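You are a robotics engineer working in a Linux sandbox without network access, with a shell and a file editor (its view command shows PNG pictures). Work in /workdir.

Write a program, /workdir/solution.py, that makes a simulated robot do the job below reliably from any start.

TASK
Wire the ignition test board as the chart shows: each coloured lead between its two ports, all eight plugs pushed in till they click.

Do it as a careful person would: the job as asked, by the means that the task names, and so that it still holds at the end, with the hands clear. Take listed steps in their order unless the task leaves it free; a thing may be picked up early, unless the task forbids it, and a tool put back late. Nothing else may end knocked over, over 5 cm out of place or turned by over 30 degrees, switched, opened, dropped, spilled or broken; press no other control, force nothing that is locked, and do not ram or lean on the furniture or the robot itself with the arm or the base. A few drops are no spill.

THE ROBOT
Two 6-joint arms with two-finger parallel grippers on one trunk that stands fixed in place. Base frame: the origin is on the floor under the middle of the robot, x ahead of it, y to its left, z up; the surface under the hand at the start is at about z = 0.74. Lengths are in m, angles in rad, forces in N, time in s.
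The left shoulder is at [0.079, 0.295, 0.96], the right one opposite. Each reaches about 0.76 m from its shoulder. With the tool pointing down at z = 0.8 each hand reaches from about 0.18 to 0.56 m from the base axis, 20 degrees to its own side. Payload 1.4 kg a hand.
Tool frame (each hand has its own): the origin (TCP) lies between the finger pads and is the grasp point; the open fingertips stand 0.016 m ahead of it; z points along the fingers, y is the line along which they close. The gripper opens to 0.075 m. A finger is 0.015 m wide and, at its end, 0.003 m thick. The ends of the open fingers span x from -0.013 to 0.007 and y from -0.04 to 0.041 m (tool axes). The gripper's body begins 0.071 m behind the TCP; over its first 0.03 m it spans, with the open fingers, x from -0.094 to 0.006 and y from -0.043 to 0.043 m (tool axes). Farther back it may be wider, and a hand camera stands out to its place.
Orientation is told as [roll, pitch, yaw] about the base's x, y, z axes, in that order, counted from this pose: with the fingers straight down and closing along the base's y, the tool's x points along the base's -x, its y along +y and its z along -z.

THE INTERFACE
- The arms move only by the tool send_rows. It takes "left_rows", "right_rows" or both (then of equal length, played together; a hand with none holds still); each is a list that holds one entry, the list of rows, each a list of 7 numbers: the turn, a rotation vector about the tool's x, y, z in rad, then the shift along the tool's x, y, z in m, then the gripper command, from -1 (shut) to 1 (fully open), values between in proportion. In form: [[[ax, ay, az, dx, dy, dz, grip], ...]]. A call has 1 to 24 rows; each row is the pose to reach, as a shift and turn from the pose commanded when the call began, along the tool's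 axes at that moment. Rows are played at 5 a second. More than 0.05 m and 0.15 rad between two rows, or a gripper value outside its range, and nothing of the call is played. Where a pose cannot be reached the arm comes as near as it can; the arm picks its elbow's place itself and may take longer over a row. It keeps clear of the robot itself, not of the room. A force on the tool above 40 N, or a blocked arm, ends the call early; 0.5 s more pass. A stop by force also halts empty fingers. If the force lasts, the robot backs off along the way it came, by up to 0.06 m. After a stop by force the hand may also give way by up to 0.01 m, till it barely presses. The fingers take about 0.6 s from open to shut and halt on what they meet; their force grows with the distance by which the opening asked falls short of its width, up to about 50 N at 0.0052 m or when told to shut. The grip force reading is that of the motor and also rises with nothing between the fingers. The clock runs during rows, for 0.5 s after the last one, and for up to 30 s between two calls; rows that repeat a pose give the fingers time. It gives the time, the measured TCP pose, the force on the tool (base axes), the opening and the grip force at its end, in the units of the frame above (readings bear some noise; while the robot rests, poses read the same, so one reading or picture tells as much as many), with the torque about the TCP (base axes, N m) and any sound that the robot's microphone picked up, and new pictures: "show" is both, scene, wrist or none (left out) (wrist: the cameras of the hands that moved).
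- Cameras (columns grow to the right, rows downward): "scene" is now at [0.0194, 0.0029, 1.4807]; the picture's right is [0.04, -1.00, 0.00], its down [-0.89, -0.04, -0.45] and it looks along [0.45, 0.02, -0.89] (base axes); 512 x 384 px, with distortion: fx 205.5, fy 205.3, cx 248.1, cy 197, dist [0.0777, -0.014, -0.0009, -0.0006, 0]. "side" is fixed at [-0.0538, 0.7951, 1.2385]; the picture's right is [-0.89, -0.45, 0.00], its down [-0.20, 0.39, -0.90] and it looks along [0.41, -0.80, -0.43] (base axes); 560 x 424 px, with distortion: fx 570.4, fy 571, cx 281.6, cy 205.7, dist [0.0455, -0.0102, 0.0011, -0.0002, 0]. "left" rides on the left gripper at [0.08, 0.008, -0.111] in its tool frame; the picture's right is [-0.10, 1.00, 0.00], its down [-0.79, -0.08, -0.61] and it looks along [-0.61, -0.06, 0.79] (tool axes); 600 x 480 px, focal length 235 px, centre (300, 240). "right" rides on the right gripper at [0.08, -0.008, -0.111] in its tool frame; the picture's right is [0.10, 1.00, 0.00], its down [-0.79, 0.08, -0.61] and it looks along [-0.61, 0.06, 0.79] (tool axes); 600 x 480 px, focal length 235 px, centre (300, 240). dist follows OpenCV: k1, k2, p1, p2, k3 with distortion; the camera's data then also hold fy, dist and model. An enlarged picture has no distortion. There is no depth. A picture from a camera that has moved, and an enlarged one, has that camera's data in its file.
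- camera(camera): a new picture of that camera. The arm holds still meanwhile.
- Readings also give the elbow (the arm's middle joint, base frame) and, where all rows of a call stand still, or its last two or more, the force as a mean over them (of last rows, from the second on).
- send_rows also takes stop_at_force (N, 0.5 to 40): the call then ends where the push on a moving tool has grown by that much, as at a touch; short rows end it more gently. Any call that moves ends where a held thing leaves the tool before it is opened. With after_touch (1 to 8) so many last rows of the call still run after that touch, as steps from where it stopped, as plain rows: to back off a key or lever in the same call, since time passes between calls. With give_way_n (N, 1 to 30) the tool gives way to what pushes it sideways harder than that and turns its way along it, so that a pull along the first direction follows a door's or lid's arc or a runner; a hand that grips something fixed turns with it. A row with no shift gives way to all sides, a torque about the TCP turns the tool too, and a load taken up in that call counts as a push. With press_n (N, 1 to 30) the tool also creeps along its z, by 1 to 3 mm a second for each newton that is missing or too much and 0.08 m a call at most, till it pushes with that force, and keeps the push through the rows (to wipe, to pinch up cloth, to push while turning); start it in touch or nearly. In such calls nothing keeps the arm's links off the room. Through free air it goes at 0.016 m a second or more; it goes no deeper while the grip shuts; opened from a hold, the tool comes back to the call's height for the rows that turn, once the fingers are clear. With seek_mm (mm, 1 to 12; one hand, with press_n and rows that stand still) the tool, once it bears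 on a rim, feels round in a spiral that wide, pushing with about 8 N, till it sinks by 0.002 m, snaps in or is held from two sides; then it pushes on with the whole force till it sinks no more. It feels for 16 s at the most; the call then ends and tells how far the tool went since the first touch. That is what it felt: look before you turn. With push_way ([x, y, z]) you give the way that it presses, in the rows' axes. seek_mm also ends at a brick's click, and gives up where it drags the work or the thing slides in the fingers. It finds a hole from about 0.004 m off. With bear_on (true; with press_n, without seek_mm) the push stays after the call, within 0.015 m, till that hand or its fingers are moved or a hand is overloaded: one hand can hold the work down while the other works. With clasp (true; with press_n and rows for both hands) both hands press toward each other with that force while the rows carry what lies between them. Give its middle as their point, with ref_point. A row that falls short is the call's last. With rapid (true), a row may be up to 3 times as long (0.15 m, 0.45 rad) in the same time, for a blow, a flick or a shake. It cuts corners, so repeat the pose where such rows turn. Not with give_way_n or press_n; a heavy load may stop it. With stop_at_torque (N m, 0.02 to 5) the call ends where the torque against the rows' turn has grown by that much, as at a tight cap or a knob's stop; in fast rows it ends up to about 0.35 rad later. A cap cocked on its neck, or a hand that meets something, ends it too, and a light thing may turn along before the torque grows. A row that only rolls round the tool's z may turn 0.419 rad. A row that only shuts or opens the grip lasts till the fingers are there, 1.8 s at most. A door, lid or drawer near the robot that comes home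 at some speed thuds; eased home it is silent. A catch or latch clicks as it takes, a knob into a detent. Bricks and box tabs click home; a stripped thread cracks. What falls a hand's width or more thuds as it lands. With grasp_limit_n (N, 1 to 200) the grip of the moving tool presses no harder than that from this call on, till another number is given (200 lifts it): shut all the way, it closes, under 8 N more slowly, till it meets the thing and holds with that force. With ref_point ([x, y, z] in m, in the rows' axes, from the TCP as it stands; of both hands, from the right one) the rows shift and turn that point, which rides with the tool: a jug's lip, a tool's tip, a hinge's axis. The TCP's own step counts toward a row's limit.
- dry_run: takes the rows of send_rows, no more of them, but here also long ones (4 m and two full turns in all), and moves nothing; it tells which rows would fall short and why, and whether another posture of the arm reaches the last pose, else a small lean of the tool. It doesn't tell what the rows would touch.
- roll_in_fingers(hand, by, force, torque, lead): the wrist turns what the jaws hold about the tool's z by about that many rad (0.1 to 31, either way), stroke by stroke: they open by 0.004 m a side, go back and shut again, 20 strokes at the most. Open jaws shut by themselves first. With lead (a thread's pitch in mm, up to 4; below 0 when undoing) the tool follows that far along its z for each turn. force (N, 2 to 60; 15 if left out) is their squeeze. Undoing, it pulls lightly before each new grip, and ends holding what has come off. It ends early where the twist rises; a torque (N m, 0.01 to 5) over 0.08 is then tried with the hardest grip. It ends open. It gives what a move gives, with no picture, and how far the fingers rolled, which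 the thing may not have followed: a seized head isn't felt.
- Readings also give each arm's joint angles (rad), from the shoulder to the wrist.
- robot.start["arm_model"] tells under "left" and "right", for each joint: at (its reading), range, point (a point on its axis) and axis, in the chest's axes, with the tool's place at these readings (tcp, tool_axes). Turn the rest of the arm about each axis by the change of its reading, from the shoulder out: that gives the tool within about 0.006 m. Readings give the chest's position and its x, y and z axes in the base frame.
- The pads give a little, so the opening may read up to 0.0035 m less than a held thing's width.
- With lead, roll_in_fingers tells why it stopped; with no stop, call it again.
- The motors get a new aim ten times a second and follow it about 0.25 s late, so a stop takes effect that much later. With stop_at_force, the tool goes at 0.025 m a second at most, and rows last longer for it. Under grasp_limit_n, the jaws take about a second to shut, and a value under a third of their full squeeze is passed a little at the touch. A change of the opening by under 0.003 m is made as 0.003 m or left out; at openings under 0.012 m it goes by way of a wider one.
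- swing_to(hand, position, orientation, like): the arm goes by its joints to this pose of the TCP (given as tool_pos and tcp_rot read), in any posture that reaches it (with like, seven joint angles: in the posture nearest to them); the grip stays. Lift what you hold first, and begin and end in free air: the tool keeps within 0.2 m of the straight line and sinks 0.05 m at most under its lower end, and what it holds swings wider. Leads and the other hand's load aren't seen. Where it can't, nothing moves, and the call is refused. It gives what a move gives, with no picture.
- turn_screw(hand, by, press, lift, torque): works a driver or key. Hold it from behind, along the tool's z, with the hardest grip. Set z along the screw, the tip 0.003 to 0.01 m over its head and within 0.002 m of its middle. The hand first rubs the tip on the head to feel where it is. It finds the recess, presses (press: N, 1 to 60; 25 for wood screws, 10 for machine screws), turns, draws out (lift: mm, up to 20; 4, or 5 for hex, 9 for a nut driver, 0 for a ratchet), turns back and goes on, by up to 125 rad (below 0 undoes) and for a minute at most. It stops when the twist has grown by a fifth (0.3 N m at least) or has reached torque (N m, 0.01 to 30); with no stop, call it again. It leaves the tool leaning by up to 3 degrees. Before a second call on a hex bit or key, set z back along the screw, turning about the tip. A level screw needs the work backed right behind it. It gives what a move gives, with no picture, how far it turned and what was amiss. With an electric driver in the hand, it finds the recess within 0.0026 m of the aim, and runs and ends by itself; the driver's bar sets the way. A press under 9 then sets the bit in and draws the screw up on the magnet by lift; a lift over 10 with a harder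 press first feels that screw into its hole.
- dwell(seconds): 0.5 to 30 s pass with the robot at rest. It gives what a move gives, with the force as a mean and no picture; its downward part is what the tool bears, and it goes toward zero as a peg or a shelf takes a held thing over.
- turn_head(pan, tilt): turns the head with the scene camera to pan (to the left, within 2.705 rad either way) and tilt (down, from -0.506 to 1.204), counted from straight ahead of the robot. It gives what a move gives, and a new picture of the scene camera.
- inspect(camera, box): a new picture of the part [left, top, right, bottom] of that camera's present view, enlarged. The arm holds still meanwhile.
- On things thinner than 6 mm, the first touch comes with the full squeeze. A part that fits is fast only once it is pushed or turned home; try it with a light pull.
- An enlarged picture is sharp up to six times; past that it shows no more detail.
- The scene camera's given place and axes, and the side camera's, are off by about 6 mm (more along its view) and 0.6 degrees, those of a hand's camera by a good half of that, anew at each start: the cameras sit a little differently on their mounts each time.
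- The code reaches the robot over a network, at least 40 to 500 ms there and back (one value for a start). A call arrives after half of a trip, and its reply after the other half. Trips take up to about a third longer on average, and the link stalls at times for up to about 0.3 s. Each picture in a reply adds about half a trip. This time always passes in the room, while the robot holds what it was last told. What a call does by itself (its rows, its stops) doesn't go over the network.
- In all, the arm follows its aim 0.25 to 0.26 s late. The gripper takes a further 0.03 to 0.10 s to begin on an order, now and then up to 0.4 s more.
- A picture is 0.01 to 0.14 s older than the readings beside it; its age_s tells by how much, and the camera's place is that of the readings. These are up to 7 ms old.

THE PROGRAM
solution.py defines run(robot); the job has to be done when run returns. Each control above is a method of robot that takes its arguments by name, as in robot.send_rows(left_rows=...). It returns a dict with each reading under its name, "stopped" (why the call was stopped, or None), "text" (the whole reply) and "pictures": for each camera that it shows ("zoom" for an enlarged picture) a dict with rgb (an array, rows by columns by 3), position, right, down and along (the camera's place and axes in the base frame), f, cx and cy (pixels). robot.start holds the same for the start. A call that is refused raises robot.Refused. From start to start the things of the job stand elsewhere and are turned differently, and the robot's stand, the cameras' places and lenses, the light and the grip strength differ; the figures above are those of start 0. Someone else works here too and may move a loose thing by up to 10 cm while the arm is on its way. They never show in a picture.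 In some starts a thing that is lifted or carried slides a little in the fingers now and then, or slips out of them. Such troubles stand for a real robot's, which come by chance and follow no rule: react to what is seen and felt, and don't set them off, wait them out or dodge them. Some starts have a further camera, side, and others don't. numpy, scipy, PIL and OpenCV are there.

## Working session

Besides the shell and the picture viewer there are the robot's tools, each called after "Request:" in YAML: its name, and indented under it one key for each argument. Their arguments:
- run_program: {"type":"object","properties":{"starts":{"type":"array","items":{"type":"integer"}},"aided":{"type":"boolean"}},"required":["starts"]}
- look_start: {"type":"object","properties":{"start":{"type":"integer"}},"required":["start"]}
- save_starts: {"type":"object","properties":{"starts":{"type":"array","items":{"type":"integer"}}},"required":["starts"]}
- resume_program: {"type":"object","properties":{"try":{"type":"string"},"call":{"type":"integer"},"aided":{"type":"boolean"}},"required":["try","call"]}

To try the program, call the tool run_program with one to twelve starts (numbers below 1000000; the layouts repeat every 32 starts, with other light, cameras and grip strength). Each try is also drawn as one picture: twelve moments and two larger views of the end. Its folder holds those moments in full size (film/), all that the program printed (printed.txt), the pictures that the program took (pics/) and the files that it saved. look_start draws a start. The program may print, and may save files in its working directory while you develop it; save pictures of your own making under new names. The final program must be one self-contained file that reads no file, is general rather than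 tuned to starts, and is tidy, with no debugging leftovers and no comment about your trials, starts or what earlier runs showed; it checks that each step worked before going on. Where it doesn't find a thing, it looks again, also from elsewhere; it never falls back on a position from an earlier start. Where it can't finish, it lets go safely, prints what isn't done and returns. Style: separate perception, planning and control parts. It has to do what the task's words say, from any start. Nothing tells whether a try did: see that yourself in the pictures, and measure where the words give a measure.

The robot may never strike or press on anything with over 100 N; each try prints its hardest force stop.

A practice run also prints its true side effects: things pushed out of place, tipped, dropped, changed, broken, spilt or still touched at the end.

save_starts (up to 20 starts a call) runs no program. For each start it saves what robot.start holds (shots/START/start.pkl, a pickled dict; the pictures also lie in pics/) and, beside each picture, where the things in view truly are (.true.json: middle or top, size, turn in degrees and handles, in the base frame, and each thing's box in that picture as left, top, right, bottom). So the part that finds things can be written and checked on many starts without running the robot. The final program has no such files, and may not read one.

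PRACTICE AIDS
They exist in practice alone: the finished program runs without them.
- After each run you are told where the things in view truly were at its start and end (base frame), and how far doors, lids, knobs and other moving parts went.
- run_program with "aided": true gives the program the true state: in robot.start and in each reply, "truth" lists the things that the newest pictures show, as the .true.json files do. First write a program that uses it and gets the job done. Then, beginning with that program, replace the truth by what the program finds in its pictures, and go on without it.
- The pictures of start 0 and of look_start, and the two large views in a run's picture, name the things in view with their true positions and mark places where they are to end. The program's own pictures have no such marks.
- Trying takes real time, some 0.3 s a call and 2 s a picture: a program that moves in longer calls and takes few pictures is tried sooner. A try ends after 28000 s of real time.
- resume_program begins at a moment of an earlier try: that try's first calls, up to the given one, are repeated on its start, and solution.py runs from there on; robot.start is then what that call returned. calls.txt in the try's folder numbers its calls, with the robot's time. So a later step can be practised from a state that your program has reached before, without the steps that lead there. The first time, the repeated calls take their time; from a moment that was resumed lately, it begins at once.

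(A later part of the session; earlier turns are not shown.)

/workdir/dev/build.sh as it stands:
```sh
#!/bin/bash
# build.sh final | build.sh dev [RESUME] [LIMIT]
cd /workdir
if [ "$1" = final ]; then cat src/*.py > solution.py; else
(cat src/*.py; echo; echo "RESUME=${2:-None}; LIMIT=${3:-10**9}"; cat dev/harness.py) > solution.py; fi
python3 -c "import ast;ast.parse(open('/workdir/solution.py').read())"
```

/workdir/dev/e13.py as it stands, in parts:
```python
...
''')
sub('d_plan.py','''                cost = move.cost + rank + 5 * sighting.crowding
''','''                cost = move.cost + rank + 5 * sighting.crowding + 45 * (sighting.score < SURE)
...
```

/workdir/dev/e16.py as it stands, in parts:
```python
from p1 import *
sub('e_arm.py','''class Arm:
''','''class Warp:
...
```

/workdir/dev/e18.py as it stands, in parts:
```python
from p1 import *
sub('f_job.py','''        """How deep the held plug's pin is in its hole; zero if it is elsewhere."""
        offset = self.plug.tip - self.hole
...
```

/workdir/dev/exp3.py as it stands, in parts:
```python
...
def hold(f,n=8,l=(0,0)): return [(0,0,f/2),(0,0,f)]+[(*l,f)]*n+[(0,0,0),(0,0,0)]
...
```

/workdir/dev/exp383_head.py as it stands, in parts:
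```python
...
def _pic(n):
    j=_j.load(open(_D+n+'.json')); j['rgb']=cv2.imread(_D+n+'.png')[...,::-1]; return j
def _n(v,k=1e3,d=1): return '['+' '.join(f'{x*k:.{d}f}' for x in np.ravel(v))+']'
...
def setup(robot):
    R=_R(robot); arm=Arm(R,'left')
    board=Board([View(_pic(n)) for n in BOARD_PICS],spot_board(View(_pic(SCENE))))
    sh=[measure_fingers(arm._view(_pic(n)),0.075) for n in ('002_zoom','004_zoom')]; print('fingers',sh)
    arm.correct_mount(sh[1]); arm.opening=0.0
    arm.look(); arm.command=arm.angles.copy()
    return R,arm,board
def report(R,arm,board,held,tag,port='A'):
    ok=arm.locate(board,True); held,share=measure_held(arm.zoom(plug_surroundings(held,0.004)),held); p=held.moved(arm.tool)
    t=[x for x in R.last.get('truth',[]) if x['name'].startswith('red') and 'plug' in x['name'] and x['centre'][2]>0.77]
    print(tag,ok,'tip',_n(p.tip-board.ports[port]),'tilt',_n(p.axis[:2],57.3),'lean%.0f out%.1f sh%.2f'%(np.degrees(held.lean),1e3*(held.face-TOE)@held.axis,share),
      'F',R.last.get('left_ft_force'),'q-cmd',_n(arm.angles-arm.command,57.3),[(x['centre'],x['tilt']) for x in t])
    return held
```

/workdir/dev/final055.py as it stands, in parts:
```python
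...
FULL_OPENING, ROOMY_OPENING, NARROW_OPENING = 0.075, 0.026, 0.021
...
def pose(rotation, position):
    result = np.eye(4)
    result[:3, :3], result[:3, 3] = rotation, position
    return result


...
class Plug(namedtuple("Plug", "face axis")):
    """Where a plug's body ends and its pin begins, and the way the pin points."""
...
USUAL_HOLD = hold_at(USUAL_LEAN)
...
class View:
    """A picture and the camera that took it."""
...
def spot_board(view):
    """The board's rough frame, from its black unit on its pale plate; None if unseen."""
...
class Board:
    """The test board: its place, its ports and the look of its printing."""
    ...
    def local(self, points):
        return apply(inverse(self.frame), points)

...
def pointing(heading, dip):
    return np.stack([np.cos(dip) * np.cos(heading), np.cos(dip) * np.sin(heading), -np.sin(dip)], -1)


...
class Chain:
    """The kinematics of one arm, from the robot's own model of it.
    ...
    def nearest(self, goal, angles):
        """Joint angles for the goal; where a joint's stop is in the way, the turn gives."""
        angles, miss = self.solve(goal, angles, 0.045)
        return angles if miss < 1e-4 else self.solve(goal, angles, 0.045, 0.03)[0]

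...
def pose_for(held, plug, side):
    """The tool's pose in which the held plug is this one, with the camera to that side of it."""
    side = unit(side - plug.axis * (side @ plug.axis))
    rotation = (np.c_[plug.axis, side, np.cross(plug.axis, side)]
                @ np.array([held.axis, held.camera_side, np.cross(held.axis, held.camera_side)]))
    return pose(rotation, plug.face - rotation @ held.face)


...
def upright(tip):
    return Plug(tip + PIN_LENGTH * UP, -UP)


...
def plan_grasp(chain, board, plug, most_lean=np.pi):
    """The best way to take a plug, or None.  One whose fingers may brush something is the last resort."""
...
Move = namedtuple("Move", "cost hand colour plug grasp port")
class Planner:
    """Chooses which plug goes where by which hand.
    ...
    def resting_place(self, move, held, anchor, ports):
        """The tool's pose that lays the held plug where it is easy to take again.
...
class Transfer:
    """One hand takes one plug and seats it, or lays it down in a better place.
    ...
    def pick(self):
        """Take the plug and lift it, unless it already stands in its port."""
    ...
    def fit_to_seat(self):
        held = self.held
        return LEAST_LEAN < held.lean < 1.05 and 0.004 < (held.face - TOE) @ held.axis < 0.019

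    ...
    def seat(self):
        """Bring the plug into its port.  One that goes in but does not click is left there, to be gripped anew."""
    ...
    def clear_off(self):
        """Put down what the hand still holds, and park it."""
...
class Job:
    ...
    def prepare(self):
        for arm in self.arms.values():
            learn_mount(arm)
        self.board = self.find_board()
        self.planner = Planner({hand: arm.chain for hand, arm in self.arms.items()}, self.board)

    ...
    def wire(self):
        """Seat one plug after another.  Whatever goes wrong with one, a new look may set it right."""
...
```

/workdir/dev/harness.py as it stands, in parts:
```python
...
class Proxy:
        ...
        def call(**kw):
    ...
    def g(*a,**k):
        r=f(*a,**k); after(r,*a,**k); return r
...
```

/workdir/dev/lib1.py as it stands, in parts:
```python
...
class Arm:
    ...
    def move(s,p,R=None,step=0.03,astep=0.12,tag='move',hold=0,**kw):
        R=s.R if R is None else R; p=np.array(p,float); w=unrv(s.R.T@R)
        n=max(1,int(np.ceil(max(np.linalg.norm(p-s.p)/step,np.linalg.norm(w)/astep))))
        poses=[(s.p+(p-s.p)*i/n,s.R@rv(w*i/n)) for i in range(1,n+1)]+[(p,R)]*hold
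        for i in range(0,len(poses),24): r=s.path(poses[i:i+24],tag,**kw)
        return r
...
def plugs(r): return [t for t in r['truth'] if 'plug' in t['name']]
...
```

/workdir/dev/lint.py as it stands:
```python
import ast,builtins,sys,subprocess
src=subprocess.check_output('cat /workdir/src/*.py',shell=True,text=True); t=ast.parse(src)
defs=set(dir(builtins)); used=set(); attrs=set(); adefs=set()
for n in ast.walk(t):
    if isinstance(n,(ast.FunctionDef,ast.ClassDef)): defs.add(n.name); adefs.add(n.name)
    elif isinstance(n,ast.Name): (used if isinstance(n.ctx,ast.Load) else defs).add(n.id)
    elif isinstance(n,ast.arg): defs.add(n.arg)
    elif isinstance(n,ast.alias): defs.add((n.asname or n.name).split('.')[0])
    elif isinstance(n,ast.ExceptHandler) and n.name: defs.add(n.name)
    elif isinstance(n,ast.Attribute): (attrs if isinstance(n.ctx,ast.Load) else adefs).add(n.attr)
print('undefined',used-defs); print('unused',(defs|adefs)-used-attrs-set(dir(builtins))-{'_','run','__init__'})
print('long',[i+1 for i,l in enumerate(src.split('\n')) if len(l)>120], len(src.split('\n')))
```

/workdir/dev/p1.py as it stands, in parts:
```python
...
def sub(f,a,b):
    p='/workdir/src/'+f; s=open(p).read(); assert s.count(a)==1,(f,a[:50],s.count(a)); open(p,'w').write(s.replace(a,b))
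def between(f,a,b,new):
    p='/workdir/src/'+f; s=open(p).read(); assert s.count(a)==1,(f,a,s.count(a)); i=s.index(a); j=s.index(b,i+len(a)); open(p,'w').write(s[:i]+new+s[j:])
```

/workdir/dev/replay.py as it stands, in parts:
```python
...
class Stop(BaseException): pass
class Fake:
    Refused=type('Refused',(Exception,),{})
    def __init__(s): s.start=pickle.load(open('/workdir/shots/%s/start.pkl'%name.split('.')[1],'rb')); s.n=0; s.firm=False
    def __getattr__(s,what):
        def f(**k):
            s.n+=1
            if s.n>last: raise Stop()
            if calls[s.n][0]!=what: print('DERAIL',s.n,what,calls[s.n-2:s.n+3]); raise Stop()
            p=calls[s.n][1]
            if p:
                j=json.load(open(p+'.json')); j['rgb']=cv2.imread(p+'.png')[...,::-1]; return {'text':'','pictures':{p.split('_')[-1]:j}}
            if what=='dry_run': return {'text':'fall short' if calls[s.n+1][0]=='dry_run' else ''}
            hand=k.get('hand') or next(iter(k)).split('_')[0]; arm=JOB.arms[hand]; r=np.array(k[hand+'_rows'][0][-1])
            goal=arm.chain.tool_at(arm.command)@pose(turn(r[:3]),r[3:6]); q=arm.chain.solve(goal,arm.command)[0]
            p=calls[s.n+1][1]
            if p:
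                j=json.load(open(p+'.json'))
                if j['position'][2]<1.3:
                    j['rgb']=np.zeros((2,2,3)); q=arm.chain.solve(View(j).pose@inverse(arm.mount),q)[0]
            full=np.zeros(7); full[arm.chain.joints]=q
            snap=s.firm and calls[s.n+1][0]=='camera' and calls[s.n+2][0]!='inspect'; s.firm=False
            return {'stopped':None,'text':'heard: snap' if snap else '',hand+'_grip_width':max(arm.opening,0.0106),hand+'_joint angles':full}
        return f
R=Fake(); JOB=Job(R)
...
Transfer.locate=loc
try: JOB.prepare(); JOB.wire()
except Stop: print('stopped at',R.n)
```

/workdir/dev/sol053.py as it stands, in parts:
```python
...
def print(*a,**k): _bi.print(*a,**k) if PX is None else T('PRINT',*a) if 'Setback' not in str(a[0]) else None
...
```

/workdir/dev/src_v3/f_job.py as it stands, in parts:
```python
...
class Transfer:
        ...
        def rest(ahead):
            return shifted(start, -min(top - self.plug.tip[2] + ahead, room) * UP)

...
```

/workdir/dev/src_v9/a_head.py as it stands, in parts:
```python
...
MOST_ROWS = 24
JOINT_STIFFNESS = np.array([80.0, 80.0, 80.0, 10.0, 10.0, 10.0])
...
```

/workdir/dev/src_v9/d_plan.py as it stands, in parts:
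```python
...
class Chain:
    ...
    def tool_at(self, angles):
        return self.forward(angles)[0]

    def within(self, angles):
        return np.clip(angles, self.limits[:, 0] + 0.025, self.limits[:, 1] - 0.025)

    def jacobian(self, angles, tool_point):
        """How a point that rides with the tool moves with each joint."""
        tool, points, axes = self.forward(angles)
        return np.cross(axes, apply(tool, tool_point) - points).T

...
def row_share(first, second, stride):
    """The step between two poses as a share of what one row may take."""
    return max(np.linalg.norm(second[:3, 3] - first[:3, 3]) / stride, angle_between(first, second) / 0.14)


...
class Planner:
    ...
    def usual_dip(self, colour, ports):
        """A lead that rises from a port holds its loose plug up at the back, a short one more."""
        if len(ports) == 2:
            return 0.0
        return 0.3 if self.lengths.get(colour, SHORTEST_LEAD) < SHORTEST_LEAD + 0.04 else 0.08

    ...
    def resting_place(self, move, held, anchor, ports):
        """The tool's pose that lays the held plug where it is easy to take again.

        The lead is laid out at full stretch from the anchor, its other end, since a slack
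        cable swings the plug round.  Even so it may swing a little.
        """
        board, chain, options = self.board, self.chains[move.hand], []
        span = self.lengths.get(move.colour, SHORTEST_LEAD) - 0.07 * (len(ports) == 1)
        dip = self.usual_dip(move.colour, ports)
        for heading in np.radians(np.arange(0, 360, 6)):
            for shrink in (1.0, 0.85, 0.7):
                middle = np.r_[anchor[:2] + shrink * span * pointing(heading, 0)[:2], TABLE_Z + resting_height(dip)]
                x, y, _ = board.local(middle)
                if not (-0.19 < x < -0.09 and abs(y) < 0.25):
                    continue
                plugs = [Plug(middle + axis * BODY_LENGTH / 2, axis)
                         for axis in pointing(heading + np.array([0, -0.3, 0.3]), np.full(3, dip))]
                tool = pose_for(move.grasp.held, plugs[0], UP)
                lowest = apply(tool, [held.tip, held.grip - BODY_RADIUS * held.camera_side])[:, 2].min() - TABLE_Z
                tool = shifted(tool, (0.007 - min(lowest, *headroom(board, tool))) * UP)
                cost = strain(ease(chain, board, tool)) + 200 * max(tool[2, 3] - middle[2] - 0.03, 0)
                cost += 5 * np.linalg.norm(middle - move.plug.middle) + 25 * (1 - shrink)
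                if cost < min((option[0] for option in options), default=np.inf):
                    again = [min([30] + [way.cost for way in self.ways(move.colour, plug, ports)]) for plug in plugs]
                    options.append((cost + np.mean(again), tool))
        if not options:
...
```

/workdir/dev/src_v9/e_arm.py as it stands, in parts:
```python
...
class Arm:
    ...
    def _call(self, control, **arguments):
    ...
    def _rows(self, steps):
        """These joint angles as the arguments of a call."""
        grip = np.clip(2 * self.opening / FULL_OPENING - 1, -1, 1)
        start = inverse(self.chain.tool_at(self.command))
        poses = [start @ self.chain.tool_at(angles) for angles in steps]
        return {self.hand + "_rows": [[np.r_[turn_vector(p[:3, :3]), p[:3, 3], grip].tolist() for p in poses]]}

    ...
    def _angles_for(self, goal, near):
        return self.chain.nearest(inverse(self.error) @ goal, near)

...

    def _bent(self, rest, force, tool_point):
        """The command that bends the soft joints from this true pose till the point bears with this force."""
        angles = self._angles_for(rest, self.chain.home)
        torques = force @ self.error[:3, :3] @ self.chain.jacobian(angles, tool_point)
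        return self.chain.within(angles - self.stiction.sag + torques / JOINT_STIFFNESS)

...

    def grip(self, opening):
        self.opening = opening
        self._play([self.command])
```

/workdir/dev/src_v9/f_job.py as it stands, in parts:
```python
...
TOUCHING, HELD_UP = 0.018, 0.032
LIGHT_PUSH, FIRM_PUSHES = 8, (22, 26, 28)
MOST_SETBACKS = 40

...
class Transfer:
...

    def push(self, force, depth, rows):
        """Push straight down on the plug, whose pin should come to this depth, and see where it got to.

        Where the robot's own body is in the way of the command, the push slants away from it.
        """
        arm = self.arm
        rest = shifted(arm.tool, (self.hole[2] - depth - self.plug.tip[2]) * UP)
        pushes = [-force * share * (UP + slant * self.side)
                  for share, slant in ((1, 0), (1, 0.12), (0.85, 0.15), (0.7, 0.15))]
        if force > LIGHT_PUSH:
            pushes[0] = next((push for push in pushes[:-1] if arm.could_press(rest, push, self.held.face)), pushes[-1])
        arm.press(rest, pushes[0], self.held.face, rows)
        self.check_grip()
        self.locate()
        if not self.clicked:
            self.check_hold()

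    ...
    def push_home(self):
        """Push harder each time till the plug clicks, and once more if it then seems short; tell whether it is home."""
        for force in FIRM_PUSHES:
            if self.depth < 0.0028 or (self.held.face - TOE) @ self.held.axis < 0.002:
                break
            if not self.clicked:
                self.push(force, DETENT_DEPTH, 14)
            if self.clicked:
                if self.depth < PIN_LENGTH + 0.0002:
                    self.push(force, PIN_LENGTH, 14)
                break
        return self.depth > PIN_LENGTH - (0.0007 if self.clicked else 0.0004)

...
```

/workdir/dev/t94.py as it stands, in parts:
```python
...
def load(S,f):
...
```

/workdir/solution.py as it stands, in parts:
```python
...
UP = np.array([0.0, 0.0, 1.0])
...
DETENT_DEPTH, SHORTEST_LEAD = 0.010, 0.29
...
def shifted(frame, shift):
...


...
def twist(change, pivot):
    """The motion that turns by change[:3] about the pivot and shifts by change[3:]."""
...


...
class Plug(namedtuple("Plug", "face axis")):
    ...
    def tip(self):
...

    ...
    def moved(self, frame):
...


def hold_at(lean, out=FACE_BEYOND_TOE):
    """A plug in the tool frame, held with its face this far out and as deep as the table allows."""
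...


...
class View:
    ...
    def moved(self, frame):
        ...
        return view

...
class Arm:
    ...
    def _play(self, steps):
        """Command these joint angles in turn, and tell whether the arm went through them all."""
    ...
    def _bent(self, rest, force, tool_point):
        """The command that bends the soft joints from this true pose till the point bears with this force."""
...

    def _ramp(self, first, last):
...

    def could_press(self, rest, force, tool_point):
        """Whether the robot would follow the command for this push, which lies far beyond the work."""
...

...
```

```bash
cd /workdir; python3 - <<'E'
s=open('dev/replay.py').read()
s=s.replace("print('DERAIL',s.n,what,calls[s.n-2:s.n+3]); raise Stop()","print('DERAIL',s.n,what); raise Resync()")
s=s.replace("class Fake:","class Resync(BaseException): pass\nclass Fake:")
s=s.replace("try: JOB.prepare(); JOB.wire()\n","""def ishead(n): return calls[n][1] and json.load(open(calls[n][1]+'.json'))['position'][2]>1.3
def carry_out(t):
    print(R.n,'MOVE',t.move.hand,t.move.colour,t.move.port); first=R.n
    try:
        try:
            t.pick()
            if t.move.port and t.fit_to_seat(): t.seat()
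        except Setback as e: print('SB',e)
        t.clear_off()
    except Resync:
        if t.move.port and t.move.port not in sys.argv[5]: t.board.seated.add(t.move.port)
        t.arm.opening=NARROW_OPENING; o=np.sign(t.arm.chain.points[0,1])
        t.arm.command=t.arm.angles=t.arm.chain.nearest(pose_for(USUAL_HOLD, upright(np.array([0.36, 0.47*o, 1.0])), -pointing(0.5*o, 0)),t.arm.chain.home)
    R.n=next(n for n in range(first+1,len(calls)) if ishead(n))-1
Transfer.carry_out=carry_out
try: JOB.prepare(); JOB.wire()
""")
open('dev/replay.py','w').write(s)
E
python3 dev/replay.py 056.383 dev/final055.py 362 275 A 2>&1 | cut -c1-200 | sed -n '/MOVE right/,$p' | cut -c1-175
```

```text
99 MOVE right green D
125 right press [-0 -0 -8] sag [-0.2 -0.5 -0.5 1.8 -0.2 0.1] stick [0.2 0.3 0.1 0.3 0.2 0.1] err [-2.4 0.1 1.1] q [0.60 0.53 2.33 -0.79 1.92 0.23] rest-q [0.0 1.1 -0.0 -1.1 0.
138 right press [-0 -0 -8] sag [0.0 -0.2 -0.6 1.9 -0.0 0.2] stick [0.1 0.2 0.1 0.2 0.1 0.1] err [-2.4 -0.1 1.2] q [0.60 0.54 2.33 -0.81 1.93 0.23] rest-q [0.0 0.9 -0.0 -0.9 0.
DERAIL 157 send_rows
173 MOVE left green 5
DERAIL 196 inspect
237 MOVE left red A
Setback: 'left'
DERAIL 240 inspect
Traceback (most recent call last):
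  File "/workdir/dev/replay.py", line 65, in <module>
    try: JOB.prepare(); JOB.wire()
                        ~~~~~~~~^^
  File "<string>", line 1997, in wire
  File "<string>", line 1961, in survey
  File "<string>", line 1915, in head_views
  File "<string>", line 1892, in scene_zoom
  File "/workdir/dev/replay.py", line 21, in f
    if calls[s.n][0]!=what: print('DERAIL',s.n,what); raise Resync()
                                                      ^^^^^^^^^^^^^^
Resync
```

```bash
cd /workdir; sed -i 's/    except Resync:/    except (Resync,KeyError):/' dev/replay.py; python3 dev/replay.py 056.383 dev/final055.py 362 275 A 2>&1 | sed -n '/MOVE left green/,$p' | cut -c1-190
```

```text
173 MOVE left green 5
DERAIL 196 inspect
237 MOVE left red A
260 MOVE right yellow E
DERAIL 262 camera
Port E has lost its plug.
339 MOVE left red A
349   tip [0.7 -0.1 -7.9] tilt [0.0 -0.1] q-cmd [-0.1 2.4 -1.6 -1.0 0.5 0.1]
351 left press [-0 -0 -22] sag [-0.2 2.3 -1.8 -0.6 0.5 0.1] stick [0.1 0.1 0.1 0.1 0.1 0.1] err [3.9 5.0 -0.3] q [0.00 0.32 2.36 -0.38 1.54 0.07] rest-q [0.0 0.3 0.1 -0.3 0.0 0.0]
353   tip [2.1 0.0 -10.1] tilt [-0.9 -0.1] q-cmd [-0.5 2.2 -1.6 -0.7 -0.1 0.1]
355 left press [-0 -0 -26] sag [-0.2 2.3 -1.8 -0.6 0.5 0.1] stick [0.1 0.1 0.1 0.1 0.1 0.1] err [3.9 5.0 -0.3] q [-0.00 0.32 2.37 -0.39 1.53 0.07] rest-q [-0.0 -0.1 -0.0 0.1 -0.0 -0.0]
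357   tip [2.2 -0.1 -10.9] tilt [-3.3 -0.3] q-cmd [-0.2 2.4 -1.9 -0.4 0.4 0.1]
359 left press [-0 -0 -28] sag [-0.2 2.3 -1.8 -0.6 0.5 0.1] stick [0.1 0.1 0.1 0.1 0.1 0.1] err [3.9 5.1 -0.3] q [-0.00 0.32 2.36 -0.38 1.53 0.07] rest-q [-0.0 -0.2 -0.0 0.2 -0.0 -0.0]
361   tip [1.5 -0.1 -10.9] tilt [-3.9 -0.5] q-cmd [0.1 2.3 -1.4 -1.3 0.6 0.4]
362 left press [0 0 0] sag [-0.2 2.3 -1.8 -0.6 0.5 0.1] stick [0.1 0.1 0.1 0.1 0.1 0.1] err [3.9 5.1 -0.1] q [0.00 0.32 2.37 -0.39 1.53 0.07] rest-q [-0.4 -6.0 -1.5 7.5 -0.3 -0.2]
stopped at 363
```

```bash
cd /workdir; cat > dev/exp383.py <<'E'
BOARD_PICS=('012_zoom','013_zoom'); SCENE='010_scene'
def run(robot):
    R,arm,board=setup(robot)
    held=report(R,arm,board,hold_at(0.8),'start'); held=report(R,arm,board,held,'start')
    for force in (18,22,26,30,34,38):
        p=held.moved(arm.tool); rest=shifted(arm.tool,(board.ports['A'][2]-DETENT_DEPTH-p.tip[2])*UP)
        bent,slack=arm._bent(rest,-force*UP,held.face),arm._bent(rest,np.zeros(3),held.face)
        could=arm.could_press(rest,-force*UP,held.face); there=arm._ramp(arm.command,bent)
        ok=arm._play(there+[bent]*3); out=[]
        for k in range(2):
            out.append((R.last['left_mean force'] if 'left_mean force' in R.last else R.last['left_ft_force'],R.last['stopped'],len(arm.heard)))
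            if ok and k<1: ok=arm._play([bent]*6)
        print(force,could,len(there),_n(bent-slack,57.3,0),out,'q-cmd',_n(arm.angles-arm.command,57.3))
        arm._play(arm._ramp(arm.command,slack)+[slack]); held=report(R,arm,board,held,' slack')
        if arm.heard: break
E
cat src/*.py dev/exp383_head.py dev/exp383.py > solution.py
```

```text
(no output)
```

Request:
resume_program:
  try: "056_start383"
  call: 350
  aided: true

```text
start 383: the program ran to its end; ended at 455 s after 36 calls; force stops 0; side effects: ig red lead a is still touched; ig red lead is still touched; picture: runs/061_start383/film.png
truly, at the start (base frame, m): red lead middle [0.283, 0.029, 0.742]; red bullet plug middle [0.291, 0.228, 0.746], turned 6.0 degrees; red bullet plug middle [0.274, -0.169, 0.746], turned 177.0 degrees; white lead middle [0.321, -0.005, 0.742]; white bullet plug middle [0.32, 0.153, 0.746], turned 179.0 degrees; white bullet plug middle [0.322, -0.165, 0.746], turned 8.0 degrees; yellow lead middle [0.379, 0.089, 0.742]; yellow bullet plug middle [0.408, 0.286, 0.746], turned 170.0 degrees; yellow bullet plug middle [0.352, -0.108, 0.746], turned 152.0 degrees; green lead middle [0.406, 0.035, 0.742]; green bullet plug middle [0.406, 0.194, 0.746], turned 1.0 degrees; green bullet plug middle [0.406, -0.124, 0.746], turned 12.0 degrees; case dowel middle [0.39, 0.4, 0.754], turned 90.0 degrees; thrust washer middle [0.332, 0.4, 0.748], turned 90.0 degrees; countershaft middle [0.5, 0.395, 0.795], turned 90.0 degrees; shift drum middle [0.45, 0.445, 0.791], turned 90.0 degrees
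truly, at the end (base frame, m): red lead middle [0.468, 0.186, 0.826]; red bullet plug middle [0.485, 0.288, 0.792], turned -171.0 degrees; red bullet plug middle [0.359, 0.065, 0.747], turned -49.0 degrees; white lead middle [0.494, 0.168, 0.873]; white bullet plug middle [0.483, 0.212, 0.786], turned -179.0 degrees; white bullet plug middle [0.483, 0.141, 0.786], turned -69.0 degrees; yellow lead middle [0.379, 0.089, 0.742]; yellow bullet plug middle [0.408, 0.286, 0.746], turned 160.0 degrees; yellow bullet plug middle [0.352, -0.108, 0.746], turned 171.0 degrees; green lead middle [0.486, -0.042, 0.876]; green bullet plug middle [0.483, -0.011, 0.786], turned -124.0 degrees; green bullet plug middle [0.483, -0.08, 0.786], turned 29.0 degrees; countershaft middle [0.5, 0.395, 0.795], turned 90.0 degrees; case dowel middle [0.39, 0.4, 0.754], turned 90.0 degrees; shift drum middle [0.45, 0.445, 0.791], turned 90.0 degrees; main shaft middle [0.55, 0.445, 0.803], turned 90.0 degrees
 5 4 15 -1 -0] [([1.94, 0.28, 13.7], None, 0), ([1.45, 0.12, 14.71], None, 0)] q-cmd [-0.4 -4.5 -3.9 -13.6 0.6 -0.3]
 slack True tip [1.4 -0.3 -10.0] tilt [-5.7 0.2] lean42 out10.3 sh0.59 F None q-cmd [-0.1 0.0 -0.6 1.0 -0.3 -0.1] [([0.484, 0.288, 0.791], 3)]
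22 True 7 [0 6 5 18 -1 -0] [([2.84, 0.0, 16.09], 'stopped in row 10 (left hand): the arm was blocked; the commanded pose is now the measured one', 0), ([2.84, 0.0, 16.09], 'stopped in row 10 (left hand): the arm was blocked; the commanded pose is now the measured one', 0)] q-cmd [0.0 0.0 0.0 0.0 0.0 0.0]
 slack True tip [1.6 -0.1 -10.4] tilt [-5.2 0.1] lean42 out10.4 sh0.58 F None q-cmd [0.0 0.2 0.3 -0.5 0.0 -0.1] [([0.484, 0.288, 0.791], 3)]
26 True 8 [1 7 5 22 -1 -0] [([4.59, 0.23, 18.87], 'stopped in row 11 (left hand): the arm was blocked; the commanded pose is now the measured one', 0), ([4.59, 0.23, 18.87], 'stopped in row 11 (left hand): the arm was blocked; the commanded pose is now the measured one', 0)] q-cmd [0.0 0.0 0.0 0.0 0.0 0.0]
 slack True tip [1.8 -0.1 -10.9] tilt [-5.1 0.5] lean42 out10.5 sh0.56 F None q-cmd [0.0 0.2 -0.1 0.1 0.1 -0.5] [([0.484, 0.288, 0.791], 3)]
30 True 9 [1 8 6 25 -1 0] [([5.42, 1.35, 21.81], 'stopped in row 12 (left hand): the arm was blocked; the commanded pose is now the measured one', 0), ([5.42, 1.35, 21.81], 'stopped in row 12 (left hand): the arm was blocked; the commanded pose is now the measured one', 0)] q-cmd [0.0 0.0 0.0 0.0 0.0 0.0]
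 slack True tip [1.9 -0.2 -10.2] tilt [-6.1 0.5] lean42 out10.3 sh0.57 F None q-cmd [0.1 0.2 -0.4 0.3 0.1 -0.2] [([0.484, 0.288, 0.791], 4)]
34 False 9 [1 10 7 28 -1 0] [([-10.3, 0.4, 13.4], 'stopped in row 10 (left hand): the arm was blocked; the commanded pose is now the measured one', 0), ([-10.3, 0.4, 13.4], 'stopped in row 10 (left hand): the arm was blocked; the commanded pose is now the measured one', 0)] q-cmd [0.0 0.0 0.0 0.0 0.0 0.0]
 slack True tip [1.2 -0.2 -9.3] tilt [-9.0 0.6] lean39 out9.9 sh0.54 F None q-cmd [0.0 0.2 -0.4 0.3 0.0 -0.1] [([0.484, 0.288, 0.792], 6)]
38 False 10 [1 11 8 31 -1 0] [([-11.6, -0.6, 17.8], 'stopped in row 10 (left hand): the arm was blocked; the commanded pose is now the measured one', 0), ([-11.6, -0.6, 17.8], 'stopped in row 10 (left hand): the arm was blocked; the commanded pose is now the measured one', 0)] q-cmd [0.0 0.0 0.0 0.0 0.0 0.0]
 slack True tip [1.4 -0.1 -8.9] tilt [-8.6 0.8] lean39 out9.9 sh0.55 F None q-cmd [0.1 -0.1 -0.4 0.8 0.1 -0.1] [([0.485, 0.288, 0.792], 6)]
```

```bash
cd /workdir; cp dev/final055.py solution.py; head -5 runs/061_start383/printed.txt | cut -c1-220; cat > dev/pushstat.py <<'E'
import glob,re,sys,numpy as np
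R=[]
for pat in sys.argv[1:]:
  for f in sorted(glob.glob(f'/workdir/runs/{pat}_*/trace.txt')):
    last=None; cur=None; clicked=False; hand=port=None
    for l in open(f):
        w=l.split()
        if len(w)<2: continue
        if w[1]=='CHOOSE': clicked=False; hand,port=w[3],w[5]; k=0
        if w[1]=='TXT' and 'snap' in l: clicked=True; snap=True
        if w[1]=='press' and int(w[2])>8 and last is not None:
            cur=(int(w[2]),w[3],last,clicked and not snap)
        if w[1]=='loc' and 'tip[' in l:
            m=re.search(r'tip\[(\S+) (\S+) (\S+)\] tilt\[(\S+) (\S+)\]',l); v=list(map(float,m.groups()))
            if cur and not cur[3]: R.append((f.split('/')[-2],hand,port,cur[0],cur[1],cur[2],v,clicked,k)); k+=1
            cur=None; last=v; snap=False
for k in range(4):
  for c in (True,False):
    r=[x for x in R if min(x[8],3)==k and x[7]==c]
    if r:
        a=np.array([x[5] for x in r]); b=np.array([x[6] for x in r])
        print('push#',k,'clicked',c,len(r),'tilt before',a[:,3:].mean(0).round(1),a[:,3:].std(0).round(1),'after',b[:,3:].mean(0).round(1),b[:,3:].std(0).round(1),'depth',b[:,2].mean().round(1))
print([(x[0][9:],x[1][0],x[2],x[3],x[6][3],x[6][4]) for x in R if not x[7] and x[8]>=1][:40])
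E
python3 dev/pushstat.py 046 047 048 052 053 057
```

```text
fingers [array([-0.00124331, -0.00107976, -0.0030526 ]), array([-0.00131711, -0.00100797, -0.00265546])]
start True tip [1.4 -0.1 -8.9] tilt [-4.8 0.4] lean42 out10.4 sh0.53 F None q-cmd [0.0 -0.0 -0.0 0.0 0.0 -0.0] [([0.484, 0.288, 0.792], 3)]
start True tip [1.0 -0.1 -8.9] tilt [-6.0 0.5] lean41 out10.3 sh0.56 F None q-cmd [-0.0 -0.0 0.0 -0.0 0.0 0.0] [([0.484, 0.288, 0.792], 3)]
18 True 6 [0 5 4 15 -1 -0] [([1.94, 0.28, 13.7], None, 0), ([1.45, 0.12, 14.71], None, 0)] q-cmd [-0.4 -4.5 -3.9 -13.6 0.6 -0.3]
 slack True tip [1.4 -0.3 -10.0] tilt [-5.7 0.2] lean42 out10.3 sh0.59 F None q-cmd [-0.1 0.0 -0.6 1.0 -0.3 -0.1] [([0.484, 0.288, 0.791], 3)]
push# 0 clicked True 341 tilt before [-1.3  0. ] [1.1 0.6] after [-2.3  0.1] [1.4 0.7] depth -14.5
push# 0 clicked False 54 tilt before [-0.7 -0.1] [1.3 0.8] after [-1.6 -0.1] [1.7 1. ] depth -10.3
push# 1 clicked True 27 tilt before [-2.  -0.1] [1.8 0.9] after [-3. -0.] [2.7 1.1] depth -14.3
push# 1 clicked False 27 tilt before [-1.1 -0.1] [1.4 1.1] after [-1.1 -0.2] [1.9 1.2] depth -10.9
push# 2 clicked True 10 tilt before [-1.6 -0.4] [1.9 1. ] after [-3.1 -0.3] [2.7 1.6] depth -14.3
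push# 2 clicked False 16 tilt before [-0.8  0. ] [1.9 1.2] after [-1.2  0.1] [1.8 1.3] depth -11.1
[('47', 'l', '1', 26, -4.9, 0.9), ('52', 'l', '1', 26, -0.1, -0.4), ('52', 'l', '1', 28, 0.1, -0.4), ('56', 'r', '4', 26, -3.6, -2.4), ('56', 'r', '4', 28, -3.8, -2.7), ('56', 'l', 'C', 26, 0.9, 0.3), ('56', 'l', 'C', 28, 0.7, -0.4), ('57', 'r', 'E', 26, -1.6, -0.3), ('57', 'r', 'E', 28, -1.1, -0.3), ('57', 'r', '4', 26, -0.9, 1.3), ('57', 'r', '4', 28, -0.4, 1.3), ('58', 'r', '4', 26, -2.8, -2.8), ('58', 'r', '4', 28, -2.6, -2.9), ('63', 'l', '2', 26, 0.5, 2.0), ('63', 'l', '2', 28, 1.4, 1.2), ('72', 'r', 'D', 26, -2.6, -2.6), ('73', 'r', 'D', 26, 4.0, 0.9), ('73', 'r', 'D', 28, -0.7, 1.9), ('75', 'r', 'E', 26, -2.2, -0.9), ('75', 'r', 'E', 28, -2.4, -0.7), ('82', 'r', '4', 26, 2.0, -0.7), ('120', 'r', '5', 26, 0.9, 0.8), ('120', 'r', '5', 28, 1.1, 1.7), ('122', 'r', 'E', 26, -0.9, -0.2), ('122', 'r', 'E', 28, -1.2, 0.0), ('123', 'l', 'C', 26, -1.3, -1.7), ('124', 'l', '1', 26, 0.6, 1.3), ('124', 'l', '1', 28, -2.3, 1.3), ('124', 'r', 'E', 26, -3.5, -0.0), ('124', 'r', 'E', 28, -5.2, -0.1), ('126', 'l', '2', 26, 0.3, -0.2), ('336', 'r', 'E', 26, -2.6, 0.5), ('336', 'r', 'E', 28, -2.9, 0.8), ('142', 'r', 'E', 26, -1.1, -0.6), ('142', 'r', 'E', 28, -0.1, 0.3), ('142', 'r', '4', 26, -1.2, 0.6), ('145', 'r', 'E', 26, -4.3, -0.6), ('145', 'r', '1', 26, -1.3, -2.1), ('146', 'r', '4', 26, -1.7, -1.1), ('147', 'r', 'D', 26, -2.0, 0.2)]
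```

```bash
cd /workdir; cat > dev/exp383.py <<'E'
BOARD_PICS=('012_zoom','013_zoom'); SCENE='010_scene'
def run(robot):
    R,arm,board=setup(robot)
    held=report(R,arm,board,hold_at(0.7),'start')
    for force,rock in ((22,0.07),(26,0.07),(26,0.12),(30,0.12)):
        p=held.moved(arm.tool); hole=board.ports['A']; rest=shifted(arm.tool,(hole[2]-DETENT_DEPTH-p.tip[2])*UP); y=rest[:3,1]
        bents=[arm._bent(twist(np.r_[y*a*rock,0,0,0],hole-0.005*UP)@rest,-force*UP,held.face) for a in (0,0,.33,.67,1,1,.5,0,-.33,-.67,-1,-1)]
        slack=arm._bent(rest,np.zeros(3),held.face); there=arm._ramp(arm.command,bents[0])
        back=list(np.linspace(bents[-1],slack,5)[1:])+[slack]
        arm._play((there+bents[1:])[:24-len(back)]+back)
        held=report(R,arm,board,held,f'{force} {rock} {len(there)} {arm.heard} {R.last["stopped"]} y{_n(y,1,1)}')
        if arm.heard: break
E
cat src/*.py dev/exp383_head.py dev/exp383.py > solution.py
```

```text
(no output)
```

Request:
resume_program:
  try: "056_start383"
  call: 350
  aided: true

```text
start 383: the program ran to its end; ended at 428 s after 6 calls; force stops 0; side effects: ig red lead a is still touched; ig red lead is still touched; picture: runs/062_start383/film.png
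truly, at the start (base frame, m): red lead middle [0.283, 0.029, 0.742]; red bullet plug middle [0.291, 0.228, 0.746], turned 6.0 degrees; red bullet plug middle [0.274, -0.169, 0.746], turned 177.0 degrees; white lead middle [0.321, -0.005, 0.742]; white bullet plug middle [0.32, 0.153, 0.746], turned 179.0 degrees; white bullet plug middle [0.322, -0.165, 0.746], turned 8.0 degrees; yellow lead middle [0.379, 0.089, 0.742]; yellow bullet plug middle [0.408, 0.286, 0.746], turned 170.0 degrees; yellow bullet plug middle [0.352, -0.108, 0.746], turned 152.0 degrees; green lead middle [0.406, 0.035, 0.742]; green bullet plug middle [0.406, 0.194, 0.746], turned 1.0 degrees; green bullet plug middle [0.406, -0.124, 0.746], turned 12.0 degrees; case dowel middle [0.39, 0.4, 0.754], turned 90.0 degrees; thrust washer middle [0.332, 0.4, 0.748], turned 90.0 degrees; countershaft middle [0.5, 0.395, 0.795], turned 90.0 degrees; shift drum middle [0.45, 0.445, 0.791], turned 90.0 degrees
truly, at the end (base frame, m): red lead middle [0.466, 0.187, 0.826]; red bullet plug middle [0.483, 0.288, 0.787], turned -173.0 degrees; red bullet plug middle [0.359, 0.066, 0.747], turned -49.0 degrees; white lead middle [0.493, 0.168, 0.873]; white bullet plug middle [0.483, 0.212, 0.786], turned -179.0 degrees; white bullet plug middle [0.483, 0.141, 0.786], turned -69.0 degrees; yellow lead middle [0.379, 0.089, 0.742]; yellow bullet plug middle [0.408, 0.286, 0.746], turned 160.0 degrees; yellow bullet plug middle [0.352, -0.108, 0.746], turned 171.0 degrees; green lead middle [0.486, -0.042, 0.876]; green bullet plug middle [0.483, -0.011, 0.786], turned -124.0 degrees; green bullet plug middle [0.483, -0.08, 0.786], turned 29.0 degrees; countershaft middle [0.5, 0.395, 0.795],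 turned 90.0 degrees; shift drum middle [0.45, 0.445, 0.791], turned 90.0 degrees; main shaft middle [0.55, 0.445, 0.803], turned 90.0 degrees; thrust washer middle [0.332, 0.4, 0.748], turned 90.0 degrees
fingers [array([-0.00124331, -0.00107976, -0.0030526 ]), array([-0.00131711, -0.00100797, -0.00265546])]
start True tip [0.5 -0.0 -8.8] tilt [-6.3 0.5] lean41 out10.2 sh0.54 F None q-cmd [0.0 -0.0 -0.0 0.0 0.0 -0.0] [([0.484, 0.288, 0.792], 3)]
22 0.07 7 ['heard: snap'] None y[-0.0 1.0 -0.0] True tip [1.4 -0.1 -14.7] tilt [-3.1 -0.1] lean44 out10.5 sh0.49 F None q-cmd [-0.2 0.4 1.0 -1.8 -0.3 0.1] [([0.483, 0.288, 0.787], 0)]
```

```bash
cd /workdir/dev; grep -n "press" harness.py | cut -c1-260; sed -n '/^def row_share/,/^def /p' ../src/d_plan.py | head -8; python3 - <<'E'
from p1 import *
between('e_arm.py','    def _bent(self','    def grip(self','''    def _bent(self, rest, force, tool_point, pitch=0.0):
        """The command that bends the soft joints from this true pose till the point bears with this force.

        pitch turns that pose about the line through the point along which the fingers close.
        """
        angles = self._angles_for(rest @ twist([0, pitch, 0, 0, 0, 0], tool_point), self.chain.home)
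        torques = force @ self.error[:3, :3] @ self.chain.jacobian(angles, tool_point)
        return self.chain.within(angles - self.stiction.sag + torques / JOINT_STIFFNESS)

    def _ramp(self, first, last, stride):
        count = int(row_share(self.chain.tool_at(first), self.chain.tool_at(last), stride)) + 1
        return list(np.linspace(first, last, count + 1)[1:])

    def could_press(self, rest, force, tool_point, rock=0.0):
        """Whether the robot would follow the command for this push, which lies far beyond the work."""
        steps = list(np.linspace(self.command, self._bent(rest, force, tool_point), 7)[1:])
        steps += [self._bent(rest, force, tool_point, pitch) for pitch in (-rock, rock) if rock]
        return "fall short" not in self._call("dry_run", **self._rows(steps))["text"]

    def press(self, rest, force, tool_point, rows, rock=0.0):
        """Bear with this force for up to so many rows, rocking to and fro by an angle, and let up in the same call."""
        bent, slack = self._bent(rest, force, tool_point), self._bent(rest, np.zeros(3), tool_point)
        there, back = self._ramp(self.command, bent, 0.025), self._ramp(bent, slack, 0.04) + [slack]
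        phases = np.linspace(0, 2 * np.pi, max(min(rows, MOST_ROWS - len(there) - len(back)), 0) + 1)[1:]
        self._play(there + [self._bent(rest, force, tool_point, -rock * np.sin(phase)) for phase in phases] + back)

''')
sub('f_job.py','LIGHT_PUSH, FIRM_PUSHES = 8, (22, 26, 28)\n','LIGHT_PUSH, FIRM_PUSHES, ROCKINGS = 8, (22, 25, 28), (0.0, 0.075, 0.11)\n')
sub('f_job.py','''    def push(self, force, depth, rows):
        """Push straight down on the plug, whose pin should come to this depth, and see where it got to.

''','''    def push(self, force, depth, rows, rock=0.0):
        """Push straight down on the plug, whose pin should come to this depth, and see where it got to.

        Rocking it by a small angle frees a pin that has jammed aslant.
''')
sub('f_job.py','''            pushes[0] = next((push for push in pushes[:-1] if arm.could_press(rest, push, self.held.face)), pushes[-1])
        arm.press(rest, pushes[0], self.held.face, rows)
''','''            pushes[0] = next((push for push in pushes[:-1] if arm.could_press(rest, push, self.held.face, rock)),
                             pushes[-1])
        arm.press(rest, pushes[0], self.held.face, rows, rock)
''')
sub('f_job.py','for force in FIRM_PUSHES:','for force, rock in zip(FIRM_PUSHES, ROCKINGS):')
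sub('f_job.py','self.push(force, DETENT_DEPTH, 14)','self.push(force, DETENT_DEPTH, 14, rock)')
sub('d_plan.py','for shrink in (1.0, 0.85, 0.7):','for shrink in (1.0, 0.85, 0.7, 0.55, 0.4):')
E
```

```text
84:_wrap(Arm,'press',lambda r,arm,rest,force,*a:T(' press %.0f'%-force[2],'slant%.1f'%np.linalg.norm(force[:2])))
85:_wrap(Arm,'could_press',lambda r,arm,rest,force,*a:None if r else T(' cannot %.0f'%-force[2],PX.last['text'].split('(',1)[1][7:60]))
def row_share(first, second, stride):
    """The step between two poses as a share of what one row may take."""
    return max(np.linalg.norm(second[:3, 3] - first[:3, 3]) / stride, angle_between(first, second) / 0.14)


def pose_for(held, plug, side):
```

```bash
cd /workdir; cat > dev/t_rest.py <<'E'
import sys
exec(open(sys.argv[1]).read()); exec(open('/workdir/dev/exp383_head.py').read())
st=_pk.load(open('/workdir/shots/383/start.pkl','rb'))
board=Board([View(_pic(n)) for n in ('012_zoom','013_zoom')],spot_board(View(_pic('010_scene')))); board.seated=set('C1D5')
chains={h:Chain(st['arm_model'][h],pose(np.transpose(st['chest axes']),st['chest position'])) for h in ('left','right')}
pl=Planner(chains,board); pl.lengths['red']=0.397
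plug=Plug(board.ports['A']+0.0055*UP,-UP); g=plan_grasp(chains['left'],board,plug)
mv=Move(0,'left','red',plug,g,'A')
for anchor in ([0.359,0.065,0.747],[0.364,0.05,0.747],plug.middle):
    t=pl.resting_place(mv,hold_at(0.72),np.array(anchor),['A','2']); print(_n(board.local(g.held.moved(t).middle),1e3,0))
E
python3 dev/t_rest.py dev/final055.py; dev/build.sh final; python3 dev/lint.py; python3 dev/t_rest.py solution.py; cp solution.py dev/final063.py
sed -i "s/'slant%.1f'%np.linalg.norm(force\[:2\])))/'slant%.1f'%np.linalg.norm(force[:2]),'rock',a[2:]))/" dev/harness.py; dev/build.sh dev None 1200
```

```text
[-0 223 29]
[-0 223 29]
[-161 -140 -5]
undefined set()
unused set()
long [] 2034
[-190 208 -5]
[-94 203 -5]
[-161 -140 -5]
```

```bash
cd /workdir/dev; python3 - <<'E'
from p1 import *
sub('d_plan.py','''        dip = self.usual_dip(move.colour, ports)
        for heading''','''        dip = self.usual_dip(move.colour, ports)
        flatter_hold = min(move.grasp.held, USUAL_HOLD, key=lambda hold: hold.lean)
        for heading''')
sub('d_plan.py','tool = pose_for(move.grasp.held, plugs[0], UP)','tool = pose_for(flatter_hold, plugs[0], UP)')
E
cd ..; dev/build.sh final; python3 dev/lint.py; python3 dev/t_rest.py solution.py; cp solution.py dev/final063.py; dev/build.sh dev None 1200
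```

```text
undefined set()
unused set()
long [] 2035
[-189 207 -28]
[-94 201 -28]
[-160 -138 -28]
```

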